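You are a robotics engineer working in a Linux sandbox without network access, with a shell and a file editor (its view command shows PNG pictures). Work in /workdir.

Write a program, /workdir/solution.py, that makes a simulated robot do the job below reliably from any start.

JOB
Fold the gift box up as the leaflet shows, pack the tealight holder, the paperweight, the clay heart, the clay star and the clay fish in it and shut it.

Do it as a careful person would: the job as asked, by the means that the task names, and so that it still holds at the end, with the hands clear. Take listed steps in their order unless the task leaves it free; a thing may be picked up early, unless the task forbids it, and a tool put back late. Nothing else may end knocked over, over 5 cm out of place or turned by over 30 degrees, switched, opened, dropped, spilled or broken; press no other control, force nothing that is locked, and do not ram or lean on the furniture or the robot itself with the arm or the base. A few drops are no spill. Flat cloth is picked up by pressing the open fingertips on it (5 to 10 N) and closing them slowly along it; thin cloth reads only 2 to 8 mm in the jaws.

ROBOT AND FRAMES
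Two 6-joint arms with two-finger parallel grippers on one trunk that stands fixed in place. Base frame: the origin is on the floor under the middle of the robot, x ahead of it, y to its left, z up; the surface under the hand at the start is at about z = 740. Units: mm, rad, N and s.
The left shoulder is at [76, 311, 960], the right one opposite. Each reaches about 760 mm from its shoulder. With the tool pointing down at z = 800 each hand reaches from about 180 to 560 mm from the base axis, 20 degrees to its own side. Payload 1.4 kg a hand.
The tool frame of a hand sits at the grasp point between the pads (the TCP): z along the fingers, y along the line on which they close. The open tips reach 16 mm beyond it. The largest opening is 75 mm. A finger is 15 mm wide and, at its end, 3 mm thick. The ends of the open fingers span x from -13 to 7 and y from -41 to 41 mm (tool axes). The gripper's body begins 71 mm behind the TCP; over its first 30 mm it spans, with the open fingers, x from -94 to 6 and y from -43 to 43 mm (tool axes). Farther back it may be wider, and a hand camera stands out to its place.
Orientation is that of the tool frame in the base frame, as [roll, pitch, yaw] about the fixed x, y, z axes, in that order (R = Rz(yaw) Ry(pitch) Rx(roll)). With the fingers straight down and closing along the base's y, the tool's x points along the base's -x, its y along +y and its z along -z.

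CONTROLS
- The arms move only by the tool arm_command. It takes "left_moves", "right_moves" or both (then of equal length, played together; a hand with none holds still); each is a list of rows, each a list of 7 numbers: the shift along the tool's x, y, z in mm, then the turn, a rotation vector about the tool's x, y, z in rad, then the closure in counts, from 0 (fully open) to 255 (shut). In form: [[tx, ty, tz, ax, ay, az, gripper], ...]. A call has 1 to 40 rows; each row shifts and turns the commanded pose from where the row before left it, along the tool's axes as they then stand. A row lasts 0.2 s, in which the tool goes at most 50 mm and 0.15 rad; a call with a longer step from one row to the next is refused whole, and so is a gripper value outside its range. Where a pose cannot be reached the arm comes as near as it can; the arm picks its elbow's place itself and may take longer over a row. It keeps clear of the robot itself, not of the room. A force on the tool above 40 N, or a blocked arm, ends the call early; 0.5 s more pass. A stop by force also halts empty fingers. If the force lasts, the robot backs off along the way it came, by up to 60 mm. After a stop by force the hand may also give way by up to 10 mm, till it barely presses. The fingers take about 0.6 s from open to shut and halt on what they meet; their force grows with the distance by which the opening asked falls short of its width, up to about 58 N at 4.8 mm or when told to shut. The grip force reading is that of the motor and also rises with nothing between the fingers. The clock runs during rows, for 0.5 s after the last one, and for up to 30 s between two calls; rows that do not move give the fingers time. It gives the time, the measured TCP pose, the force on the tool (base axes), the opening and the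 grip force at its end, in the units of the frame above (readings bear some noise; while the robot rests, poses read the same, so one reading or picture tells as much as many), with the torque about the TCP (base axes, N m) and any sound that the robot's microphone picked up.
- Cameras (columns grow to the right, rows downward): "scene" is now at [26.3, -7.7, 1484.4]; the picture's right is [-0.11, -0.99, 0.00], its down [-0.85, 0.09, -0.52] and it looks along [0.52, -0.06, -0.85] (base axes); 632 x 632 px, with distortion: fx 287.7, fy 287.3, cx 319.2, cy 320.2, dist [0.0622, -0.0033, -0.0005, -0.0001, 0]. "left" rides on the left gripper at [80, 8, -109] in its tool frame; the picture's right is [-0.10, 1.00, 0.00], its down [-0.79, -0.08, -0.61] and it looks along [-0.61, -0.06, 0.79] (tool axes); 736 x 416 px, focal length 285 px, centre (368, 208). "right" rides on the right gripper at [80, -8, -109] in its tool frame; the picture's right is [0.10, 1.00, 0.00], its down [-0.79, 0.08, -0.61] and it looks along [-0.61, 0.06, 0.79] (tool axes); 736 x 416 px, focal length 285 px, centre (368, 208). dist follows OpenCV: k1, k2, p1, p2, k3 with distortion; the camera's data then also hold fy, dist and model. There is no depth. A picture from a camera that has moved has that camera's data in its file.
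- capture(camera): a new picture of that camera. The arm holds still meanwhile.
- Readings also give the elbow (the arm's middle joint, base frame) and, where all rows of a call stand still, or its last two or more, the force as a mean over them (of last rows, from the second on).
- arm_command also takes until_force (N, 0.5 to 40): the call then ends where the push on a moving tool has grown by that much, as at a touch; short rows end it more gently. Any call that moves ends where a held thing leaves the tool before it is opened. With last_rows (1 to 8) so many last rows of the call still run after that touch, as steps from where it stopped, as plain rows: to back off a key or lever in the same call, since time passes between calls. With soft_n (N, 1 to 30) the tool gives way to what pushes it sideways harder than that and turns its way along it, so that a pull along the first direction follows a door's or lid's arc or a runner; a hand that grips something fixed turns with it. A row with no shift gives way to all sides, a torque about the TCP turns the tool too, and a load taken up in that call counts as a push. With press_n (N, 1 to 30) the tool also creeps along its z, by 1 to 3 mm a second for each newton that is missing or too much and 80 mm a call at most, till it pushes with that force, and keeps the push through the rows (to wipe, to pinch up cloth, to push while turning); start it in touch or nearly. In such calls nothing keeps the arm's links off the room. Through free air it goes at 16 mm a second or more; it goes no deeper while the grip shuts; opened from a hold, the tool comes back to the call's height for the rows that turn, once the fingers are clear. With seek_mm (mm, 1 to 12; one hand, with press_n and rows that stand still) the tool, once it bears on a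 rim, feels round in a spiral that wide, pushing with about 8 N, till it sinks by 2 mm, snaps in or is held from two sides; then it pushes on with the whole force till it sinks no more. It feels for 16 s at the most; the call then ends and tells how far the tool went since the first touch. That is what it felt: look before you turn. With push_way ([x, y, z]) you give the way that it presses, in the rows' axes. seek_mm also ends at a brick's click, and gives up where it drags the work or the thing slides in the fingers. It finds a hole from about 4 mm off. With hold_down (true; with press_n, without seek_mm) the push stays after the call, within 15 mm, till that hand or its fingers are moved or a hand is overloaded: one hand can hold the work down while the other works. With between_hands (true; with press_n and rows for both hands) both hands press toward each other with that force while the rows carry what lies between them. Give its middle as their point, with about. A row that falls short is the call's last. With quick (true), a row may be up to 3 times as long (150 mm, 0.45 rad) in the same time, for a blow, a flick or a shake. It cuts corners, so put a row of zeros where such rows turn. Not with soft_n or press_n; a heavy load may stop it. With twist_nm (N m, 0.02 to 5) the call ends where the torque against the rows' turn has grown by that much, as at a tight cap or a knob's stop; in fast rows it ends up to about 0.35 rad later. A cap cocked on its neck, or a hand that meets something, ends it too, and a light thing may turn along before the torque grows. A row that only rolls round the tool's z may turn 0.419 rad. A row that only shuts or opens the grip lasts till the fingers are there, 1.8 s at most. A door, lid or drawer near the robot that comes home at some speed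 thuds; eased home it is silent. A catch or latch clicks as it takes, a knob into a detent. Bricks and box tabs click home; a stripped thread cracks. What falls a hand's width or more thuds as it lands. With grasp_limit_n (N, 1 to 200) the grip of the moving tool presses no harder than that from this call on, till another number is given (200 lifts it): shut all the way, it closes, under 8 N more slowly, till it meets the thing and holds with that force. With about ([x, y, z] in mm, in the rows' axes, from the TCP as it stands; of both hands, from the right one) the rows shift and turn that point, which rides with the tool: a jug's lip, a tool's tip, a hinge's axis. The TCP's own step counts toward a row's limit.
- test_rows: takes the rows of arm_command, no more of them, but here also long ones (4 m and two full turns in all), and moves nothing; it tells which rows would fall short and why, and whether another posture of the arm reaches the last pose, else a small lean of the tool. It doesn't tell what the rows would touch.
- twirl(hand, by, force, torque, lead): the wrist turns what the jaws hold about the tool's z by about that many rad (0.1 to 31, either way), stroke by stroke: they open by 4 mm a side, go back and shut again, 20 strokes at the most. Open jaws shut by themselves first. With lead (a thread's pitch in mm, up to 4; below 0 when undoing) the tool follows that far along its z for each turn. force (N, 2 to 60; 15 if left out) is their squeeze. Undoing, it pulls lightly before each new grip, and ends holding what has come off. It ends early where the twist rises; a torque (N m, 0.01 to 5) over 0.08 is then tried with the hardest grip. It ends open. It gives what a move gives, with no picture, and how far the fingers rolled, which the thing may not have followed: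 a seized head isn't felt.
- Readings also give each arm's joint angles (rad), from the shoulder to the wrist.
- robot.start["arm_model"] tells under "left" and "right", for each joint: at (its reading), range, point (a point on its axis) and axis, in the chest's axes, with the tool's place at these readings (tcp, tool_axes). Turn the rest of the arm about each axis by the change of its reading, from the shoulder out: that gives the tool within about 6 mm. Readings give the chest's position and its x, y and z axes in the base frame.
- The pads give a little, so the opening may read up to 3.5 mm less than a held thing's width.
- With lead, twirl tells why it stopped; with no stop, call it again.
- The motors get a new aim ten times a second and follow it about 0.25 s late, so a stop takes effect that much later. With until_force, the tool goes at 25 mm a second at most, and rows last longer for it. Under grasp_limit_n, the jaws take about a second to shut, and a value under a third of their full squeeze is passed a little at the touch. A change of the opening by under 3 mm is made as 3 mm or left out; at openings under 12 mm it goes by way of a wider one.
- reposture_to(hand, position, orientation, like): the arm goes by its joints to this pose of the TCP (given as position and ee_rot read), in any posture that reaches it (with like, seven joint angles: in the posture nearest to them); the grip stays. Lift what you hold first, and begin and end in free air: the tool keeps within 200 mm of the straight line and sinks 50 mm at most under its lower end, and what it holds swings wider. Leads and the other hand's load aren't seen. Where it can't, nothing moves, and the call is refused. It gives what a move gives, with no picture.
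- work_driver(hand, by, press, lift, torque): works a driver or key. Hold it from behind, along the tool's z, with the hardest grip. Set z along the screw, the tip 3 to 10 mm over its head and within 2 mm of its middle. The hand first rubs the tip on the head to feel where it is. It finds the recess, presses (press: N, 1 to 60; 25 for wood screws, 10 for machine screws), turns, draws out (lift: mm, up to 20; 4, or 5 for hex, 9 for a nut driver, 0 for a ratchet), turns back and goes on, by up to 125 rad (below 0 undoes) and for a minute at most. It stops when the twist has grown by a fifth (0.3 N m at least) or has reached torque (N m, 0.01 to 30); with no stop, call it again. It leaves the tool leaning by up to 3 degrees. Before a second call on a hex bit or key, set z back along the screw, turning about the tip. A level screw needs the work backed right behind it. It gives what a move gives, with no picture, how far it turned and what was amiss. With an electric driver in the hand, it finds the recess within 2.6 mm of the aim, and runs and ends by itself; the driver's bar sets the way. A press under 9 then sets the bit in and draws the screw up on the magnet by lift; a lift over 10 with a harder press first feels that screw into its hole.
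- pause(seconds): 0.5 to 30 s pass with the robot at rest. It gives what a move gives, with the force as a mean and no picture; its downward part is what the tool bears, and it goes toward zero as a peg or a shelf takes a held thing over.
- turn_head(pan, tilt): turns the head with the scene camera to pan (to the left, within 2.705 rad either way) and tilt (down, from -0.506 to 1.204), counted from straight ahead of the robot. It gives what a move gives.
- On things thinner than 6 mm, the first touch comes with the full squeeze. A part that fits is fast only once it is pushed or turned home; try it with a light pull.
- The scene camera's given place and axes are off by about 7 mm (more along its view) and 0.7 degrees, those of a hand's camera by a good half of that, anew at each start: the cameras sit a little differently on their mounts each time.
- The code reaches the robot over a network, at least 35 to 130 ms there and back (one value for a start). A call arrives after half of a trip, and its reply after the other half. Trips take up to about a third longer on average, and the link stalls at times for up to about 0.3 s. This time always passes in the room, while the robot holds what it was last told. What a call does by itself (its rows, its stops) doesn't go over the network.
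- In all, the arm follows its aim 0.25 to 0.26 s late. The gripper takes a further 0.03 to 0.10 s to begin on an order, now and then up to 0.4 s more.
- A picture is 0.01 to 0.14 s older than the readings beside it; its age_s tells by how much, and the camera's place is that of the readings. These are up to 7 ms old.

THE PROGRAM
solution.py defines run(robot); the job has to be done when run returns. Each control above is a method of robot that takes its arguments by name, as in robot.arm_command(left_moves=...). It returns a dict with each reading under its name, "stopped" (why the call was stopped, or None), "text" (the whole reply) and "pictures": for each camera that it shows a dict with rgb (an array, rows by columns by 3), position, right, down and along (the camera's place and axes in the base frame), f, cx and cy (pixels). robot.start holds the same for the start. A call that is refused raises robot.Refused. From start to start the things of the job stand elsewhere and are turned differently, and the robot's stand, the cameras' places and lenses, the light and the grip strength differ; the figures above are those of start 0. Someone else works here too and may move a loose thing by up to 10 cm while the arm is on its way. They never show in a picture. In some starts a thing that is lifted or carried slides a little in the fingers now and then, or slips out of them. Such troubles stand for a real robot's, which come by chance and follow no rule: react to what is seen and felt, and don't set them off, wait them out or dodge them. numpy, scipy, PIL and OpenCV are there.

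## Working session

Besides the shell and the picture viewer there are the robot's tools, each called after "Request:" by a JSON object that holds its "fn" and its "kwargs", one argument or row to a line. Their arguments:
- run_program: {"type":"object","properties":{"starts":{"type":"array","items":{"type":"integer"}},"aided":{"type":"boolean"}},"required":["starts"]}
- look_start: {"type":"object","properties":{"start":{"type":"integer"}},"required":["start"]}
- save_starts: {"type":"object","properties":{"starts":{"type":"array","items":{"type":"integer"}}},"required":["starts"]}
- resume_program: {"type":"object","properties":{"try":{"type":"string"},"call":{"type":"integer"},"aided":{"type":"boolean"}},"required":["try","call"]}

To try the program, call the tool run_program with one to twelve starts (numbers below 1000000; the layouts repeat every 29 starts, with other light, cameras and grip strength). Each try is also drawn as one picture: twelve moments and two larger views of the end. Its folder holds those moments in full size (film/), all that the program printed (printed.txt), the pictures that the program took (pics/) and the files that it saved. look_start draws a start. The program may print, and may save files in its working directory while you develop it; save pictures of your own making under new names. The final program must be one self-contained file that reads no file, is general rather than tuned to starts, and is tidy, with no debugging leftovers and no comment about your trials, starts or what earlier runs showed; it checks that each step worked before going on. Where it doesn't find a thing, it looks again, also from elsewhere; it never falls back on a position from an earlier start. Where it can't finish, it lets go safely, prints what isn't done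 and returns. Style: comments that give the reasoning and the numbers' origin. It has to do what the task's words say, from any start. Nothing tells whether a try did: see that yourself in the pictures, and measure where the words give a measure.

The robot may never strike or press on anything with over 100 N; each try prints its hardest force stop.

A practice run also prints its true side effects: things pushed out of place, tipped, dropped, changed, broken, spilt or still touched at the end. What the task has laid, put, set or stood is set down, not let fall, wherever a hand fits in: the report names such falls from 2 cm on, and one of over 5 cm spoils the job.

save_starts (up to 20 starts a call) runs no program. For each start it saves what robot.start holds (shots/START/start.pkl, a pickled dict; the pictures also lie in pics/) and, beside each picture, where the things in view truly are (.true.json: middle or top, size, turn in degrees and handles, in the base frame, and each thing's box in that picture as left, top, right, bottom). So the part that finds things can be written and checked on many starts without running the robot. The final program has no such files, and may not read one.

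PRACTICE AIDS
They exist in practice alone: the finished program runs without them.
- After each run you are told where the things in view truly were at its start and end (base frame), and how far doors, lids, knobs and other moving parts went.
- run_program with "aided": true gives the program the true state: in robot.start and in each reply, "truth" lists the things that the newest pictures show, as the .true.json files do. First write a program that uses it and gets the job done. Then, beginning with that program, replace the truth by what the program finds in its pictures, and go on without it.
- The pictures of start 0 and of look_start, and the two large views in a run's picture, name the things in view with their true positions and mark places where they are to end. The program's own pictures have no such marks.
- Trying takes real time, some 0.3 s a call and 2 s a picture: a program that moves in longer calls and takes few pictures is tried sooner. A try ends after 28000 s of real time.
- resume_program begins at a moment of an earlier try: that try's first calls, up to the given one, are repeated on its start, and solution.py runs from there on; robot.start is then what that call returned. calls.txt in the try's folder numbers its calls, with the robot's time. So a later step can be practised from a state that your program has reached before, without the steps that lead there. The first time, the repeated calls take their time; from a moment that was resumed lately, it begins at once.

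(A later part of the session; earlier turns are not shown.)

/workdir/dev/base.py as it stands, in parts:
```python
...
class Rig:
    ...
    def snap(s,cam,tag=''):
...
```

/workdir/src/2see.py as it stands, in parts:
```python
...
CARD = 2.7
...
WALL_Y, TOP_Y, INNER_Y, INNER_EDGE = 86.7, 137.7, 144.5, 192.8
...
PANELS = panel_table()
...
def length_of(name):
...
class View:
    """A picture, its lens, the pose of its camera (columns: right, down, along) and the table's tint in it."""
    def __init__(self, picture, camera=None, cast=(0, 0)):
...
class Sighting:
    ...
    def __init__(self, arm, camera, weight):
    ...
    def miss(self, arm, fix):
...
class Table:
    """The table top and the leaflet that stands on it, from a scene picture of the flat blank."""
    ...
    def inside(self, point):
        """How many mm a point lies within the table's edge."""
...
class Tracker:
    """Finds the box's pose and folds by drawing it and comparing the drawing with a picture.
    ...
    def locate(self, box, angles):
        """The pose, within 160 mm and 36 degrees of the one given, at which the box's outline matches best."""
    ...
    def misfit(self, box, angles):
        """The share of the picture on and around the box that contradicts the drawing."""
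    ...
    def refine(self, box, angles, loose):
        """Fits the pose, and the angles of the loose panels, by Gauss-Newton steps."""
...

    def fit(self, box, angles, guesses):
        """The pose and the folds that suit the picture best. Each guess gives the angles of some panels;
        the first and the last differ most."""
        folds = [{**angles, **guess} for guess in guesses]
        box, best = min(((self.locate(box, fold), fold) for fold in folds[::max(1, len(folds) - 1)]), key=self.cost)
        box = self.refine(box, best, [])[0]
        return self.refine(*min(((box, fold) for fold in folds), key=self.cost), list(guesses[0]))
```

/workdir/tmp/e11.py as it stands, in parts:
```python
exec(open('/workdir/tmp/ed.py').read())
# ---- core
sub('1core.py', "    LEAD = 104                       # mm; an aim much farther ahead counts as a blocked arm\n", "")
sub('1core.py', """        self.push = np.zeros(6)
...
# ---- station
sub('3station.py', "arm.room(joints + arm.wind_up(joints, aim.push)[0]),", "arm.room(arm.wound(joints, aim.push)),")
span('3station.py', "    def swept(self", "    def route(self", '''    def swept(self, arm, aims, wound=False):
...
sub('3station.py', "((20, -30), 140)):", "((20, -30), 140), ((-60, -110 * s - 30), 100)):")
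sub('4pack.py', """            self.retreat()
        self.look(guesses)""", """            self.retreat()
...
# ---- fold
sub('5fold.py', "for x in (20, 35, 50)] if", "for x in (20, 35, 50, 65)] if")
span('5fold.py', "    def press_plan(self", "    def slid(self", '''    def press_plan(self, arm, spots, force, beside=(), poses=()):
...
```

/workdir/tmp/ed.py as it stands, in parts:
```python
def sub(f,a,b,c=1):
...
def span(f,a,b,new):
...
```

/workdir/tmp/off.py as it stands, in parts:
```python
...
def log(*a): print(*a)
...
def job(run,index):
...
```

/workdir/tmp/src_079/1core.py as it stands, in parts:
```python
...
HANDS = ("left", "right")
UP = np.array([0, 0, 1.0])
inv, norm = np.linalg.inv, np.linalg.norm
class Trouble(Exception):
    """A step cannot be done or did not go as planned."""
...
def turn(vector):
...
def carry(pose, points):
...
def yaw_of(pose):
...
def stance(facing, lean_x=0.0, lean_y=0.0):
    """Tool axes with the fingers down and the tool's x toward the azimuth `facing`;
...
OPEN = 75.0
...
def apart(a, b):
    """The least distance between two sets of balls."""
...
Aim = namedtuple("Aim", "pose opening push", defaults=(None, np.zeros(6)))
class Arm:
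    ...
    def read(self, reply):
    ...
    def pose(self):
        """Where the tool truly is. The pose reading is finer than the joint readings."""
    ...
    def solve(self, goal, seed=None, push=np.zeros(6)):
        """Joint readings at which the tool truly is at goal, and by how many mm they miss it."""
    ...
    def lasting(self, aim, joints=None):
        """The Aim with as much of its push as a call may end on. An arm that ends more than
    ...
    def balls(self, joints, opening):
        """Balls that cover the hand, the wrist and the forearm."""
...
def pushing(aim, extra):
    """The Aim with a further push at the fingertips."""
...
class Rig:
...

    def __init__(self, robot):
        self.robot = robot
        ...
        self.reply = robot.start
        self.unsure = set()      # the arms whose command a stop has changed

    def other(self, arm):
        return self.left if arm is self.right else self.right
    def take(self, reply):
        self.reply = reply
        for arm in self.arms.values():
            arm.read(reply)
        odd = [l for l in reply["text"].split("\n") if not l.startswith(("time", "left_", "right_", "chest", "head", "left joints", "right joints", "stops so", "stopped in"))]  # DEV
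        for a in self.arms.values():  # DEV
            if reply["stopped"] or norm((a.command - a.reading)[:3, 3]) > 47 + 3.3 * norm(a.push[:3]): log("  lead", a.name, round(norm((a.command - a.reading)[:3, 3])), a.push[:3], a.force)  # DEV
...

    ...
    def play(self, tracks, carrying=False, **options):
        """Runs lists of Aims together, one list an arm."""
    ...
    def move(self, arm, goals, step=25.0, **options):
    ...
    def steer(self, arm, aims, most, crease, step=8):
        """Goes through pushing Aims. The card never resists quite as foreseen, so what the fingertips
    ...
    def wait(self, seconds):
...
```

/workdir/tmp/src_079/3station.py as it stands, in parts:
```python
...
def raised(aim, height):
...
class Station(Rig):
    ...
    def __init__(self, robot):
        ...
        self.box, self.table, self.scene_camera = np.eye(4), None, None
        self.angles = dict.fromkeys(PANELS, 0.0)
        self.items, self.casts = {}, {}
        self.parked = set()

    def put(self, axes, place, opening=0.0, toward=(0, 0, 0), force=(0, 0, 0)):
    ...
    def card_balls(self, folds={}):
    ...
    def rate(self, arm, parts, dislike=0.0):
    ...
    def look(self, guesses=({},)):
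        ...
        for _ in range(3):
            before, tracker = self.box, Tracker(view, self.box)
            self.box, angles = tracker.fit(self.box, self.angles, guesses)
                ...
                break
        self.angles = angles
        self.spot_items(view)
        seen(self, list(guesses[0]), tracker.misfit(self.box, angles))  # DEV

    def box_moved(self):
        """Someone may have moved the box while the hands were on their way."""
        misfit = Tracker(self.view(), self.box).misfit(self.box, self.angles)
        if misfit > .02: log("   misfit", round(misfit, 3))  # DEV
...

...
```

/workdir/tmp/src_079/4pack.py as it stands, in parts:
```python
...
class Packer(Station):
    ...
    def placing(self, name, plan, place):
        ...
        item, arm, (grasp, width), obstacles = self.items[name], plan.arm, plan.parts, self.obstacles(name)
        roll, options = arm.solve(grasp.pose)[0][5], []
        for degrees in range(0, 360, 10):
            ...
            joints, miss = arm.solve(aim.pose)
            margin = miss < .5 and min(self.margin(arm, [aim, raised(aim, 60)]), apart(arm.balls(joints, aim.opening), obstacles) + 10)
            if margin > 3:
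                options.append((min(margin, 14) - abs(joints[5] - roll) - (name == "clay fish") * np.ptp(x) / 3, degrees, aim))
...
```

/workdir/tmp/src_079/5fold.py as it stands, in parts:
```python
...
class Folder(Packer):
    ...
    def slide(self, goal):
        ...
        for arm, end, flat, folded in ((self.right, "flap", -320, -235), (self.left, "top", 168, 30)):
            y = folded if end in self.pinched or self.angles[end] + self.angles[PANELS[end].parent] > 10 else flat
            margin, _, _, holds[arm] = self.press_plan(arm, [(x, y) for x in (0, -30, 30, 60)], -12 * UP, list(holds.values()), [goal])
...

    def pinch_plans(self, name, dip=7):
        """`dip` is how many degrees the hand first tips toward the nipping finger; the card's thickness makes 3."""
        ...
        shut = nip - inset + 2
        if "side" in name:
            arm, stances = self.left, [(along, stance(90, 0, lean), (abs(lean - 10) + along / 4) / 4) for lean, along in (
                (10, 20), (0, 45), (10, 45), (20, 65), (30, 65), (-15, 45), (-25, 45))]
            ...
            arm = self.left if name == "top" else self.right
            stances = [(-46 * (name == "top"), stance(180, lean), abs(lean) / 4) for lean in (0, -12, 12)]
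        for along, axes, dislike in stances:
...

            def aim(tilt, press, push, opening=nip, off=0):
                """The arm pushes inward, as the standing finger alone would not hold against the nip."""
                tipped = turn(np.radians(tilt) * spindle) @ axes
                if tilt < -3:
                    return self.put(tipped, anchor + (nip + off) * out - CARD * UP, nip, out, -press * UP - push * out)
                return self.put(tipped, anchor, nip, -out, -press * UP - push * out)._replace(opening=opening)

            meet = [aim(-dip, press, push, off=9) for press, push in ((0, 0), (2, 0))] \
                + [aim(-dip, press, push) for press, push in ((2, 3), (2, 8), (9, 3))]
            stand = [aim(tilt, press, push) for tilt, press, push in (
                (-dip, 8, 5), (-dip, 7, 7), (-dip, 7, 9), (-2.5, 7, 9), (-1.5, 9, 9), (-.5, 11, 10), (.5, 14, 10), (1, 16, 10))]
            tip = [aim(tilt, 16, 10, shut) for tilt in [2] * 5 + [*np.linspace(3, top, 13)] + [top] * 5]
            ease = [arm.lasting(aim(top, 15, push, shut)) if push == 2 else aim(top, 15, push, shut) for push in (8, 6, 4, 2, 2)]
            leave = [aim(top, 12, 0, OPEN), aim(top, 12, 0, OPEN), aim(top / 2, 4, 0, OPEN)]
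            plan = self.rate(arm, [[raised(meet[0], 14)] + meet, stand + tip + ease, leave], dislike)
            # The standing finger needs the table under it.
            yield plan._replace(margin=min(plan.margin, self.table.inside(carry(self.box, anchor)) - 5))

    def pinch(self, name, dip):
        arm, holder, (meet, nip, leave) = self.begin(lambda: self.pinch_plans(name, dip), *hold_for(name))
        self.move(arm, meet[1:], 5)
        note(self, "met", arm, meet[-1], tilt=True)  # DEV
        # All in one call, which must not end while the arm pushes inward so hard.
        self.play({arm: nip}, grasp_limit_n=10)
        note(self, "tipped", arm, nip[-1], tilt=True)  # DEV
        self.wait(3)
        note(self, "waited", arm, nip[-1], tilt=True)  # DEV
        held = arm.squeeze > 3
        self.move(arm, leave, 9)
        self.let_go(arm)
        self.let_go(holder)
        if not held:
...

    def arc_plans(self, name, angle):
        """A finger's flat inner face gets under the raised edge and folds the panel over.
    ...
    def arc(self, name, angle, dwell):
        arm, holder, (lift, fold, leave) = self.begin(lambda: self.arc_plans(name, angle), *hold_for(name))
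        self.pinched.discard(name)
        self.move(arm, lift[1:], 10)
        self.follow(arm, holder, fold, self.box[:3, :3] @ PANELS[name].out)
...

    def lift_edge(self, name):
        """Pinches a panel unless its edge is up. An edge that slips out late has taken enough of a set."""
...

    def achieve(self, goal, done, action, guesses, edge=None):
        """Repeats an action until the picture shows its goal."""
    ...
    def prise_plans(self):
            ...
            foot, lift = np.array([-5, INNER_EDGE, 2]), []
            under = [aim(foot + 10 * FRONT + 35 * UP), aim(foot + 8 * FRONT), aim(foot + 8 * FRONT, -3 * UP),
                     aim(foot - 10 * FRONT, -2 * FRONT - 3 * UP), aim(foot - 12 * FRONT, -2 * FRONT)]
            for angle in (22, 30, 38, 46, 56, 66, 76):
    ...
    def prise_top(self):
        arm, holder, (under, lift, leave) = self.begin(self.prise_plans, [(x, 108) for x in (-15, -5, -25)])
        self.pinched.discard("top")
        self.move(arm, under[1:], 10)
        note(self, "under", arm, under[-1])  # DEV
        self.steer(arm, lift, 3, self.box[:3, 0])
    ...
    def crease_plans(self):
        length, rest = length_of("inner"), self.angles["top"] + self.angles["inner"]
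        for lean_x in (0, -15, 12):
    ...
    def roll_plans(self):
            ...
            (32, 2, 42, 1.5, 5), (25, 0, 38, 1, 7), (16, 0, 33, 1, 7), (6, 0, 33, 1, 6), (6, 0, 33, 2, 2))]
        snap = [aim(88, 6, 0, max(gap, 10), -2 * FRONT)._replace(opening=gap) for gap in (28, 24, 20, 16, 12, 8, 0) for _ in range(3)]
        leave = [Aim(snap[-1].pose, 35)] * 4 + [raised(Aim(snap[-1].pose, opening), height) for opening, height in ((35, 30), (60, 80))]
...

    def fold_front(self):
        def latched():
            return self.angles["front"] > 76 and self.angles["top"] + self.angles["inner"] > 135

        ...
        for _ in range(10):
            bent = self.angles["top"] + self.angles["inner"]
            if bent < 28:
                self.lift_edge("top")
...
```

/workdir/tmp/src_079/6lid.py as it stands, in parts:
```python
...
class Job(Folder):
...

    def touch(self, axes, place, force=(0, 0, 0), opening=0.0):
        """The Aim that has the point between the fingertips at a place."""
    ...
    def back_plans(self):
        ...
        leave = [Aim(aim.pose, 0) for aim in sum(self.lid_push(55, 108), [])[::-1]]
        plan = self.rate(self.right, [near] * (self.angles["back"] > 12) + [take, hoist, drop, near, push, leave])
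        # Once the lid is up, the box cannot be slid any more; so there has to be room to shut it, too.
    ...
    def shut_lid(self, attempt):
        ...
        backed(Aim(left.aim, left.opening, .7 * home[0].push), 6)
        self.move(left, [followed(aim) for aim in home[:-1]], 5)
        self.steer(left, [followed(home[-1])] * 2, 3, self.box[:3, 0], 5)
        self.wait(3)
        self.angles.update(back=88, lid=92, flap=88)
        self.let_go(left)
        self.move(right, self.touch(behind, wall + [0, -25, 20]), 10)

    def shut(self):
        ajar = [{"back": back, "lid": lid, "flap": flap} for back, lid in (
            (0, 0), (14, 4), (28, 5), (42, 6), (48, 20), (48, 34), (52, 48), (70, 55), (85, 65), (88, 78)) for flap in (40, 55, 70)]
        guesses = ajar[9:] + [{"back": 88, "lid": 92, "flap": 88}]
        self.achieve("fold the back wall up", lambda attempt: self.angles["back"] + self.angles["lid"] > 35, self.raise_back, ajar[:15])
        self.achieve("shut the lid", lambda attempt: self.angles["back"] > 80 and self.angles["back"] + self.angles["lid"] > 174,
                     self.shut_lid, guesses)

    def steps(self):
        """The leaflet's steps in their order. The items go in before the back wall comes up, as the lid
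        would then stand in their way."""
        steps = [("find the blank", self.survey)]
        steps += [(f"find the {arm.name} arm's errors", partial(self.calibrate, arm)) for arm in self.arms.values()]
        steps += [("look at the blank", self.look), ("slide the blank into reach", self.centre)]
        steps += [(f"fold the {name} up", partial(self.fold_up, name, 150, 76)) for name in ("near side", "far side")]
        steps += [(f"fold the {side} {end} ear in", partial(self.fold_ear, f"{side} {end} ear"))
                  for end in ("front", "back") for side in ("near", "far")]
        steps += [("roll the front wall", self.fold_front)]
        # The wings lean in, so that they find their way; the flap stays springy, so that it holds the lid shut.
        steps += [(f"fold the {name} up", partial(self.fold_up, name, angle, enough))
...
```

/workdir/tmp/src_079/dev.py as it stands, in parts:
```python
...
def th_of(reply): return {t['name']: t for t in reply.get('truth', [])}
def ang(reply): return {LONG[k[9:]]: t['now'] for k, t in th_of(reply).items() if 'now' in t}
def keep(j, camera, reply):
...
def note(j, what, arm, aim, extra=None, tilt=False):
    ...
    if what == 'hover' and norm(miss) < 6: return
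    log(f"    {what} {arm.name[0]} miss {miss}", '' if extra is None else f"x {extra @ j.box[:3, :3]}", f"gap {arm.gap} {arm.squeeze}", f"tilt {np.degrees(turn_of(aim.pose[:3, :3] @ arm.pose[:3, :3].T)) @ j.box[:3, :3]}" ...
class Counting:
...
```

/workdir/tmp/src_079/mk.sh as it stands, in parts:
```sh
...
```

```bash
cd /workdir; python - <<'E'
exec(open('/workdir/tmp/ed.py').read())
span('2see.py','    def fit(self, box, angles, guesses):',None,'''    def fit(self, box, angles, guesses):
        """The pose and the folds that suit the picture best, whether the box has stayed or moved.
        Each guess gives the angles of some panels; the first and the last differ most."""
        folds = [{**angles, **guess} for guess in guesses]

        def settled(box):
            return self.refine(*min(((box, fold) for fold in folds), key=self.cost), list(guesses[0]))

        stayed = settled(box)
        moved = min(((self.locate(box, fold), fold) for fold in [stayed[1]] + folds[::len(folds) - 1 or 1]), key=self.cost)
        return min(stayed, settled(self.refine(*moved, [])[0]), key=self.cost)
''')
sub('3station.py','Tracker(view, self.box)','Tracker(view, self.box, self.table.backdrop)')
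sub('3station.py','Tracker(self.view(), self.box)','Tracker(self.view(), self.box, self.table.backdrop)')
E
cat > tmp/t3.py <<'E'
"""t3.py KIND RUN..: tracker replay on logged looks"""
exec(open('/workdir/tmp/off.py').read())
def looks(run):
    d=glob.glob(f'/workdir/runs/{run}')[0]
    L=pickle.load(open(d+'/log.pkl','rb')); st=pickle.load(open(d+'/state_1.pkl','rb'))
    v=View(L[0][2]['pictures']['scene'],st['scene_camera'],st['casts']['scene']); tab=Table(v,st['box'])
    off=st['box'][:2,3]-th_of(L[0][2])['gift box']['centre'][:2]
    S=[(dd,r) for c,dd,r in L[1:] if c=='scene']
    for i,(dd,r) in enumerate(S):
        if min(abs(dd['state'][h][1,3]) for h in HANDS)>380:
            nxt=ang(S[i+1][1]) if i+1<len(S) else {}
            yield dd,r,View(r['pictures']['scene'],dd['cam'],st['casts']['scene']),tab,off,nxt
kind=sys.argv[1]
for run in sys.argv[2:]:
    out=[]; t0=time.time(); n=0
    for dd,r,v,tab,off,nxt in looks(run):
        A=dd['angles']
        if kind=='top' and A['far back ear']>60 and A['front']<10 and A['top']+A['inner']<28: G=[{'top':a,'inner':a} for a in (0,4,8,14,22)]
        elif kind=='ear' and A['far front ear']>60 and A['far back ear']<60: G=[{'near back ear':a,'near side':A['near side']} for a in range(-15,111,5)]
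        elif kind=='lid' and A['back']>5: G=[{"back": back, "lid": lid, "flap": flap} for back, lid in ((0, 0), (14, 4), (28, 5), (42, 6), (48, 20), (48, 34), (52, 48), (70, 55), (85, 65), (88, 78),(88,92)) for flap in (20,40, 55, 70)]+[{"back": 88, "lid": 92, "flap": 88}]
        else: continue
        tr=Tracker(v,dd['box'],tab.backdrop); b,a=tr.fit(dd['box'],A,G); T={**nxt,**ang(r)}; tb=th_of(r).get('gift box'); n+=1
        out.append(' '.join(f"{ab(k)}={a[k]:.0f}({T.get(k,'')})" for k in G[0])+(f" e{b[:2,3]-off-tb['centre'][:2]} {(np.degrees(yaw_of(b))-tb['yaw'])%360-180:.1f}" if tb and kind!='top' else '')+f" m{tr.misfit(b,a):.3f}"*(kind!='top'))
    print(run[-7:],' | '.join(out),f'{(time.time()-t0)/max(n,1):.1f}s',flush=True)
E
(python tmp/t3.py lid 079_start3 079_start10 078_start22 079_start7;  python tmp/t3.py ear 079_start15 079_start10 ) & python tmp/t3.py top 079_start{3,7,10,14,18,19,26,5} 078_start22 > tmp/o2; wait; cat tmp/o2
```

```text
_start3 back=37() lid=8(4.9) flap=52(51.9) e[2.5 0.3] 1.0 m0.000 | back=86() lid=92() flap=69(89.8) e[ 3.9 -0.5] 0.4 m0.000 2.6s
start10 back=12() lid=23(32.7) flap=63(56.8) e[0.6 0.3] 0.1 m0.000 3.7s
start22 back=38() lid=11(7.6) flap=20(18.3) e[ 1.5 -0.4] -0.1 m0.000 | back=49() lid=52(53.7) flap=31(17.1) e[1.2 0.1] 0.5 m0.001 | back=82() lid=100(53.6) flap=-1(-15.0) e[  4.  -24.1] 1.1 m0.026 | back=82() lid=101(54.5) flap=-4(-17.5) e[  8.3 -24.6] 1.4 m0.024 | back=81() lid=102(54.1) flap=-4(-20.1) e[  9.7 -21.5] 1.3 m0.023 | back=87() lid=97(54.9) flap=-4(-20.1) e[ 14.1 -24.5] 1.3 m0.031 2.0s
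_start7 back=39() lid=7(6.4) flap=53(53.0) e[0.4 1.7] -0.0 m0.000 | back=46() lid=53(51.1) flap=31(32.1) e[1.8 1.5] 0.2 m0.000 | back=80() lid=100(51.2) flap=0(59.6) e[  5.  -25.3] 1.6 m0.049 | back=83() lid=98() flap=-4(68.7) e[  7.8 -20.6] 4.6 m0.094 1.8s
start15 nbe=94(94.7) ns=84(84.4) e[-0.5  0.2] 0.2 m0.000 | nbe=94(96.8) ns=80(74.0) e[-0.3  0.2] 0.2 m0.000 | nbe=94(96.8) ns=77(71.5) e[-0.3  0.1] 0.2 m0.000 | nbe=94(96.8) ns=78(71.4) e[-0.1  0.1] 0.1 m0.000 | nbe=94() ns=78() e[ 0. -0.] 0.1 m0.000 1.4s
start10 nbe=91() ns=84(85.1) e[0.7 0.3] -0.0 m0.000 | nbe=91(93.0) ns=85(85.1) e[0.4 0.2] 0.8 m0.000 2.3s
_start3 top=4(5.1) inner=5(1.6) | top=3(5.1) inner=4(1.6) | top=4(6.9) inner=5(3.6) | top=7(8.6) inner=4(5.8) | top=16(25.5) inner=18(8.9) 1.4s
_start7 top=7(4.5) inner=-0(2.2) | top=23(30.2) inner=15(6.2) 2.2s
start10 top=6(2.2) inner=4(4.8) | top=20(26.8) inner=16(9.4) 2.0s
start14 top=-1(0.7) inner=3(-0.4) | top=1(0.6) inner=1(-0.4) | top=-1(0.8) inner=4(0.8) | top=2(1.5) inner=4(4.3) | top=5(2.9) inner=4(7.0) | top=4(2.9) inner=6(8.1) 1.0s
start18 top=5(3.2) inner=1(1.2) | top=6(5.0) inner=3(3.2) | top=11(7.4) inner=1(5.5) | top=7(7.4) inner=7(5.5) | top=8(9.1) inner=6(7.8) | top=15(21.6) inner=15(10.3) 1.3s
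start19 top=5(2.6) inner=2(2.0) | top=5(4.0) inner=3(4.6) | top=7(5.6) inner=5(7.7) | top=8(6.2) inner=7(10.4) | top=10(7.1) inner=8(13.1) | top=12(12.3) inner=17(17.7) 1.1s
start26 top=5(2.1) inner=1(2.4) | top=6(3.6) inner=2(5.5) | top=7(4.8) inner=7(9.0) | top=18(18.0) inner=12(12.8) 1.6s
_start5 top=5(1.9) inner=0(2.2) | top=4(4.2) inner=6(5.2) | top=9(6.6) inner=4(7.2) | top=9(6.7) inner=6(10.1) | top=10(6.7) inner=5(10.1) | top=13(12.8) inner=13(13.7) | top=19(23.1) inner=20(16.5) | top=19(25.0) inner=22(16.5) | top=23(27.8) inner=22(16.5) | top=23(28.5) inner=22(16.5) | top=22(28.7) inner=23(16.6) 0.9s
start22 top=8(3.4) inner=-1(2.1) | top=26(29.1) inner=8(6.6) 2.3s
```

```bash
cd /workdir; python - <<'E'
exec(open('/workdir/tmp/ed.py').read())
span('2see.py','        stayed = settled(box)',None,'''        best = settled(box)
        for stride in (len(folds) - 1 or 1, 2):
            moved = min(((self.locate(box, fold), fold) for fold in [best[1]] + folds[::stride]), key=self.cost)
            best = min(best, settled(self.refine(*moved, [])[0]), key=self.cost)
            if self.misfit(*best) < .012:
                break
        return best
''')
sub('3station.py','''        self.angles = angles
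        self.spot_items(view)
        seen(self, list(guesses[0]), tracker.misfit(self.box, angles))  # DEV''','''        self.angles, self.misfit = angles, tracker.misfit(self.box, angles)
        self.spot_items(view)
        seen(self, list(guesses[0]), self.misfit)  # DEV''')
sub('3station.py','''        self.angles = dict.fromkeys(PANELS, 0.0)
''','''        self.angles, self.misfit = dict.fromkeys(PANELS, 0.0), 0.0
''')
# sounds
sub('1core.py','''        self.unsure = set()      # the arms whose command a stop has changed
''','''        self.unsure = set()      # the arms whose command a stop has changed
        self.clicked = False
''')
sub('1core.py','''        self.reply = reply
        for arm in self.arms.values():
            arm.read(reply)
''','''        self.reply = reply
        self.clicked |= bool(re.search("heard:.*click", reply["text"]))
        for arm in self.arms.values():
            arm.read(reply)
''')
# pinch
span('5fold.py','    def pinch_plans(self','        if "side" in name:\n            arm, stances = self.left, [(along','''    def pinch_plans(self, name, bias=0):
        """The hand first tips toward the nipping finger, by more than the 3 degrees that the card's thickness makes.
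        `bias` adds to the tilts, for a hand that is truly a little askew."""
        hinge, out = PANELS[name].hinge * [1, 1, 0], PANELS[name].out
        spindle, inset, dip = np.cross(out, UP), 11, -7
        # The wall top and the inner wall are pinched together; they share the bend, so they tip farther.
        length, top = (INNER_EDGE - TOP_Y, 30) if name == "top" else (length_of(name), 20)
        # The jaws close only so far that a standing finger that slides stays at the crease.
        nip, shut = length + inset, length - 1
''')
sub('5fold.py','''[(-46 * (name == "top"), stance(180, lean)''','''[(-20 * (name == "top"), stance(180, lean)''')
span('5fold.py','            def aim(tilt, press, push, opening=nip','    def arc_plans','''            def aim(tilt, press, push, opening=nip, off=0):
                """The arm pushes inward, as the standing finger alone would not hold against the nip."""
                tipped = turn(np.radians(tilt + bias) * spindle) @ axes
                if tilt < -3:
                    return self.put(tipped, anchor + (nip + off) * out - CARD * UP, nip, out, -press * UP - push * out)
                return self.put(tipped, anchor, nip, -out, -press * UP - push * out)._replace(opening=opening)

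            meet = [aim(dip, press, push, off=9) for press, push in ((0, 0), (2, 0))] \\
                + [aim(dip, press, push) for press, push in ((2, 3), (2, 8), (9, 3))]
            stand = [aim(*row) for row in ((dip, 8, 5.5), (dip, 7, 8), (-2.9, 7, 9), (-2, 10, 9.5), (-1.5, 13, 10), (-1, 16, 10))]
            tip = [aim(tilt, 16, 10, shut) for tilt in [-1, -.5, 0, 1, *np.linspace(2.5, top, 11)] + [top] * 13]
            leave = [aim(top, 15, 6, OPEN), aim(top, 13, 2, OPEN), aim(top, 10, 0, OPEN), aim(.7 * top, 6, 0, OPEN), aim(top / 2, 3, 0, OPEN)]
            plan = self.rate(arm, [[raised(meet[0], 14)] + meet, stand + tip, leave], dislike)
            # The standing finger needs the table under it.
            yield plan._replace(margin=min(plan.margin, self.table.inside(carry(self.box, anchor)) - 5))

    def pinch(self, name, bias):
        arm, holder, (meet, nip, leave) = self.begin(lambda: self.pinch_plans(name, bias), *hold_for(name))
        self.move(arm, meet[1:], 5)
        note(self, "met", arm, meet[-1], tilt=True)  # DEV
        # The crease sets while it is held. A call may end on this push only where the arm is stiff enough.
        if np.allclose(arm.lasting(nip[-1]).push, nip[-1].push):
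            self.play({arm: nip[:-9]}, grasp_limit_n=9)
            self.wait(6 if name == "top" else 3)
            note(self, "waited", arm, nip[-1], tilt=True)  # DEV
            nip = []
        self.play({arm: nip + leave}, grasp_limit_n=9)
        self.let_go(arm)
        self.let_go(holder)

''')
sub('5fold.py','''        self.pinched.discard(name)
''','')
sub('5fold.py','''        self.pinched.discard("top")
''','')
span('5fold.py','    def lift_edge(self','    def achieve','''    def bend_of(self, name):
        return self.angles[name] + self.angles["inner"] * (name == "top")

    def lift_edge(self, name):
        """Pinches a panel until its edge is up. A flat one reads up to 3 degrees, and a finger needs 6."""
        guesses = [dict.fromkeys(("top", "inner") if name == "top" else (name,), angle) for angle in (0, 4, 8, 16, 26, 40)]
        if self.bend_of(name) > 17:
            return
        for bias in (0, -1.5, 1.5, -3, 0, -1.5, 1.5):
            self.attempt(lambda: self.pinch(name, bias), guesses)
            if self.bend_of(name) > (8 if name == "top" else 6):
                return
        raise Trouble(f"the edge of the {name} does not come up")

''')
sub('5fold.py','''            y = folded if end in self.pinched or self.angles[end] + self.angles[PANELS[end].parent] > 10 else flat''','''            y = folded if self.bend_of(end) + self.angles[PANELS[end].parent] > 6 else flat''')
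span('6lid.py','    def __init__(self, robot):','    def touch','')
# prise slower
sub('5fold.py','''            under = [aim(foot + 10 * FRONT + 35 * UP), aim(foot + 8 * FRONT), aim(foot + 8 * FRONT, -3 * UP),
                     aim(foot - 10 * FRONT, -2 * FRONT - 3 * UP), aim(foot - 12 * FRONT, -2 * FRONT)]''','''            # A slanting finger that is pressed on the table jams, so it is pressed only under a low edge.
            down = np.interp(self.bend_of("top"), [9, 14], [-2.5, -.5]) * UP
            under = [aim(foot + 10 * FRONT + 25 * UP), aim(foot + 8 * FRONT), aim(foot + 8 * FRONT, down),
                     aim(foot - 10 * FRONT, down - 2 * FRONT), aim(foot - 12 * FRONT, -2 * FRONT)]''')
sub('5fold.py','''        self.move(arm, under[1:], 10)
        note(self, "under"''','''        self.move(arm, under[1:], 3)
        note(self, "under"''')
sub('5fold.py','''        length, rest = length_of("inner"), self.angles["top"] + self.angles["inner"]''','''        length, rest = length_of("inner"), self.bend_of("top")''')
# snap
span('5fold.py','        snap = [aim(88, 6, 0','    def fold_front','''        snap = [aim(88, 7, 0, max(gap, 10), -2 * FRONT)._replace(opening=gap) for gap in (28, 24, 20, 16, 12, 8, 0, 0) for _ in range(3)]
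        leave = [raised(Aim(snap[-1].pose, opening), height) for opening, height in ((35, 30), (60, 80))]
        if self.angles["front"] > 76:
            yield self.rate(self.left, [[raised(roll[4], 45), roll[4]], [], roll[5:], snap, leave])
        else:
            yield self.rate(self.left, [[aim(165, 70, 28, OPEN), aim(148, 7, 28, OPEN)], rise, roll, snap, leave])

    def roll_front(self):
        arm, holder, (under, rise, roll, snap, leave) = self.begin(self.roll_plans, *hold_for("top"))
        self.move(arm, under[1:], 14)
        self.steer(arm, rise, 2.5, self.box[:3, 0])
        self.steer(arm, roll, 4, self.box[:3, 0], 5)
        self.clicked = False
        for press in (2, 4, 6):
            self.move(arm, snap, 5, grasp_limit_n=200)
            note(self, "snap", arm, snap[-1])  # DEV
            # A hard grip holds the tabs up over their slots. In a light one they sink in, helped by the pads.
            self.move(arm, [pushing(snap[-1], -press * UP)] * 6, 5, grasp_limit_n=6)
            self.wait(2)
            note(self, "sunk", arm, snap[-1])  # DEV
            self.move(arm, [Aim(snap[-1].pose, 30)] * 8, 12, grasp_limit_n=200)
            note(self, "opened", arm, snap[-1])  # DEV
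            if self.clicked:
                break
        self.move(arm, leave, 12)
        self.let_go(holder)

''')
sub('5fold.py','''            return self.angles["front"] > 76 and self.angles["top"] + self.angles["inner"] > 135''','''            """Tabs that stand beside their slots look the same; only their click tells."""
            return self.clicked and self.angles["front"] > 76 and self.bend_of("top") > 135''')
sub('5fold.py','''            bent = self.angles["top"] + self.angles["inner"]
''','''            bent = self.bend_of("top")
''')
sub('6lid.py','[near] * (self.angles["back"] > 12)','[near] * int(self.angles["back"] > 12)')
E
cat > tmp/p1.py <<'E'
exec(open('/workdir/tmp/off.py').read())
j=job('079_start10',16); j.items['tealight holder']=j.items['tealight holder']._replace(middle=np.array([678.7,-292.2,740]))
name='tealight holder'
plans=j.grasps(name,j.arms.values()); plan,place=j.plan_move(name,plans,j.outline(j.box),True)
arm=plan.arm; q=arm.solve(place.pose)[0]; B=arm.balls(q,place.opening); O=j.obstacles(name)
D=cdist(B[:,:3],O[:,:3])-B[:,3:]-O[:,3]; i,k=np.unravel_index(D.argmin(),D.shape)
print(D.min(),i,carry(inv(j.box),O[k,:3]),place.pose[:3,:3].round(2),place.opening)
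for n,s in (('clay fish',15),('paperweight',17),('clay heart',18),('clay star',19)):
  for run in ('079_start10','079_start3'):
    j=job(run,s); plans=j.grasps(n,j.arms.values()); plan,place=j.plan_move(n,plans,j.outline(j.box),True)
    arm=plan.arm; q=arm.solve(place.pose)[0]; B=arm.balls(q,place.opening)
    print(n,round(apart(B,j.card_balls()),1),round(apart(B,j.obstacles(n)),1),place.pose[:3,2].round(2),carry(inv(j.box),place.pose[:3,3]))
E
python tmp/p1.py
```

```text
-6.634863332935698 3 [-87.1 -83.2  50.6] [[ 0.3 -0.9 -0.2]
 [-0.8 -0.3  0.5]
 [-0.6  0.  -0.8]] 66.5
clay fish 9.4 9.4 [ 0.  0. -1.] [ -1.2 -33.3  21. ]
clay fish 9.3 9.3 [ 0.  0. -1.] [  0.4 -33.   21. ]
paperweight 9.6 8.0 [ 0.  0. -1.] [ 49.7 -42.4  21. ]
paperweight 9.4 9.4 [ 0.  0. -1.] [ 50.1 -41.9  21. ]
clay heart 8.3 8.3 [ 0.  0. -1.] [-48.8  31.   21. ]
clay heart 8.2 8.2 [ 0.  0. -1.] [-49.6  30.4  21. ]
clay star -0.3 -0.3 [ 0.4  0.6 -0.7] [47.4 23.1 20.8]
clay star 6.4 6.4 [ 0.  0. -1.] [51.  29.2 21. ]
```

```bash
cd /workdir; python - <<'E'
exec(open('/workdir/tmp/ed.py').read())
sub('4pack.py','''        roll, options = arm.solve(grasp.pose)[0][5], []''','''        roll, card, options = arm.solve(grasp.pose)[0][5], self.card_balls(), []''')
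sub('4pack.py','''            margin = miss < .5 and min(self.margin(arm, [aim, raised(aim, 60)]), apart(arm.balls(joints, aim.opening), obstacles) + 10)
''','''            # An item may be brushed, but a back ear that is pushed out would block the back wall.
            hand = arm.balls(joints, aim.opening)
            margin = miss < .5 and min(self.margin(arm, [aim, raised(aim, 60)]), apart(hand, obstacles) + 8, apart(hand, card))
''')
sub('6lid.py','''        self.move(left, [followed(aim) for aim in home[:-1]], 5)
        self.steer(left, [followed(home[-1])] * 2, 3, self.box[:3, 0], 5)
        self.wait(3)
        self.angles.update(back=88, lid=92, flap=88)
        self.let_go(left)
        self.move(right, self.touch(behind, wall + [0, -25, 20]), 10)
''','''        self.move(left, [followed(aim) for aim in home[:-1]], 5)
        self.press_home(followed(home[-1]))
        self.move(right, self.touch(behind, wall + [0, -25, 20]), 10)
        self.let_go(left)

    def press_home(self, flush):
        """The wings and the flap rub, so the push grows until the lid is level with the walls."""
        for force in (0, 2, 4, 6, 8, 11):
            self.move(self.left, [pushing(flush, -force * UP)] * 3, 5)
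            note(self, "home", self.left, flush)  # DEV
            if self.left.miss(flush)[2] > -1:
                break
        self.wait(3)
        self.angles.update(back=88, lid=92, flap=88)

    def press_lid(self):
        flush = self.choose(self.tuck_plans)[1][0].parts[-1][-1]
        self.travel(self.left, raised(flush, 60))
        self.check_box()
        self.move(self.left, Aim(flush.pose, OPEN), 6)
        self.press_home(flush)
        self.let_go(self.left)
''')
span('6lid.py','    def shut(self):','    def steps','''    def shut(self):
        def total():
            return self.angles["back"] + self.angles["lid"]

        def action(attempt):
            if total() > 160:
                self.press_lid()
            elif self.angles["lid"] < 40:
                self.shut_lid(attempt)
            else:
                raise Trouble("the lid has sprung open")

        ajar = [{"back": back, "lid": lid, "flap": flap} for back, lid in (
            (0, 0), (14, 4), (28, 5), (40, 7), (6, 32), (48, 20), (48, 34), (48, 52), (70, 55), (85, 65), (88, 78)) for flap in (20, 55)]
        self.achieve("fold the back wall up", lambda attempt: self.angles["back"] > 25, self.raise_back, ajar[:12])
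        self.achieve("shut the lid", lambda attempt: self.angles["back"] > 80 and total() > 177.5 and self.misfit < .015,
                     action, ajar[6:] + [{"back": 88, "lid": 92, "flap": 88}])

''')
sub('dev.py',"""true_box(j, j.reply) if what in ('tuck', 'dwelt', 'met', 'pushed', 'snap') else '')""","""true_box(j, j.reply) if what in ('tuck', 'dwelt', 'met', 'pushed', 'home') else '', f"y {j.box[1, 3]:.0f}" if what in ('tuck', 'home') else '')""")
sub('dev.py',"""def ang(reply): return {""","""def ang(reply): return {""")
E
cat tmp/mock.py | head -70; src/mk.sh
```

```text
"""Offline dry run of the planners on all layouts: ideal arms, ideal outcomes."""
import sys, pickle, glob, json, time, traceback
src = ''.join(open(f).read() for f in sorted(glob.glob('/workdir/src/[1-6]*.py')))
OUT=[]
def log(*a): OUT.append(' '.join(str(x) for x in a))
def note(*a,**k): pass
def changes(*a): return ''
def keep(*a): pass
def seen(*a): pass
def true_item(*a): return ''
exec(compile(src,'sol','exec')); open('/workdir/tmp/sol_cat.py','w').write(src)
np.set_printoptions(precision=1,suppress=True,linewidth=200)
LAY=pickle.load(open('/workdir/tmp/layouts2.pkl','rb'))
def shape(name,yaw):
    g=np.stack(np.meshgrid(*[np.arange(-40,40.1,1.5)]*2),-1).reshape(-1,2); x,y=g.T; r=np.hypot(x,y); t=np.arctan2(y,x)
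    m={'tealight holder':r<27.5,'paperweight':r<24.5,'clay heart':(r<22),'clay star':r<19+6*np.cos(5*t),'clay fish':(x/31)**2+(y/14)**2<1}[name]
    return g[m]@about('z',yaw)[:2,:2].T
class Fake:
    class Refused(Exception): pass
    def __init__(s,start): s.start=start; s.t=0; s.n=0; s.held={}
    def rep(s,rows=0):
        s.t+=.5+.2*rows; s.n+=1
        r=dict(time=s.t,text='time',stopped=None)
        for a in s.job.arms.values():
            p=a.chain(a.aim_joints)[0]; n=a.name
            gap=max(a.opening,s.held.get(a,0))
            r.update({n+'_joint angles':np.insert(a.aim_joints,2,0),n+'_position':p[:3,3],n+'_ee_rot':Rotation.from_matrix(p[:3,:3]).as_euler('xyz'),n+'_finger_gap':gap,n+'_ft_force':[0,0,0],n+'_finger_force':10*(gap>a.opening)})
        return r
    def arm_command(s,left_moves=(),right_moves=(),**k): return s.rep(max(len(left_moves),len(right_moves)))
    def pause(s,seconds): s.t+=seconds; return s.rep()
    def turn_head(s,**k): return s.rep()
    def reposture_to(s,**k): return s.rep()
class M(Job):
    def survey(s):
        v=View(s.robot.start['pictures']['scene']); f=find_blank(v); L=s.L
        s.box=on_table(L['box'][0],L['box'][1],np.radians(L['box'][2]))
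        s.table=Table.__new__(Table); s.table.rim=np.array(s.table.cells([(L['edge'],-620),(L['edge'],620),(L['edge']+560,620),(L['edge']+560,-620)]),np.float32)
        s.table.leaflet=on_table(L['leaf'],np.mean(L['leafy']),0); s.table.half_width=212
        s.items={k:Item(np.array([p[0],p[1],TABLE]),shape(k,p[2])) for k,p in L['items'].items()}
        s.park()
    def calibrate(s,arm):
        for pose in s.viewpoints(arm): s.travel(arm,Aim(pose,OPEN))
        s.park(arm)
    def look(s,g=None): s.park()
    def box_moved(s): return False
    def rake(s,name):
        super().rake(name); i=s.items[name]; a=s.left if i.middle[1]>0 else s.right; s.items[name]=i._replace(middle=i.middle+70*unit((a.points[0]-i.middle)*[1,1,0])); s.last=None; log('  SLIDE rake',name)
    def picture(s,c): return None
    def view(s,a=None): return None
    def find(s,view,name,near=None): return s.items[name]
    def pinch(s,name,level):
        s.robot.held={a:58 if name=='top' else length_of(name) for a in s.arms.values()}; s.robot.held={a:v+8 for a,v in s.robot.held.items()}
        s.robot.held={(s.right if name in ('far wing','flap') else s.left):s.robot.held[s.left]}
        try: super().pinch(name,level)
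        finally: s.robot.held={}
    def arc(s,name,angle,*a): super().arc(name,angle,*a); s.angles[name]={150:84,158:93,95:52}.get(angle,88)
    def fold_ear(s,ear):
        s.ear=ear; super().fold_ear(ear)
    def attempt(s,action,g=({},)):
        super().attempt(action,g)
        if getattr(s,'ear',None) in g[0]: s.angles[s.ear]=85
    def prise_top(s): super().prise_top(); s.angles.update(top=32,inner=8)
    def crease_top(s): super().crease_top(); s.angles.update(top=80,inner=12)
    def hoist_front(s): super().hoist_front(); s.angles.update(front=24)
    def roll_front(s): super().roll_front(); s.angles.update(front=89,top=88,inner=91)
    def shut_lid(s,a): super().shut_lid(a)
    def slide(s,goal):
        log('  SLIDE',goal[:2,3]); b=s.box; super().slide(goal)
        for k,i in s.items.items():
            if i.middle[2]>TABLE: s.items[k]=i._replace(middle=carry(goal@inv(b),i.middle))
```

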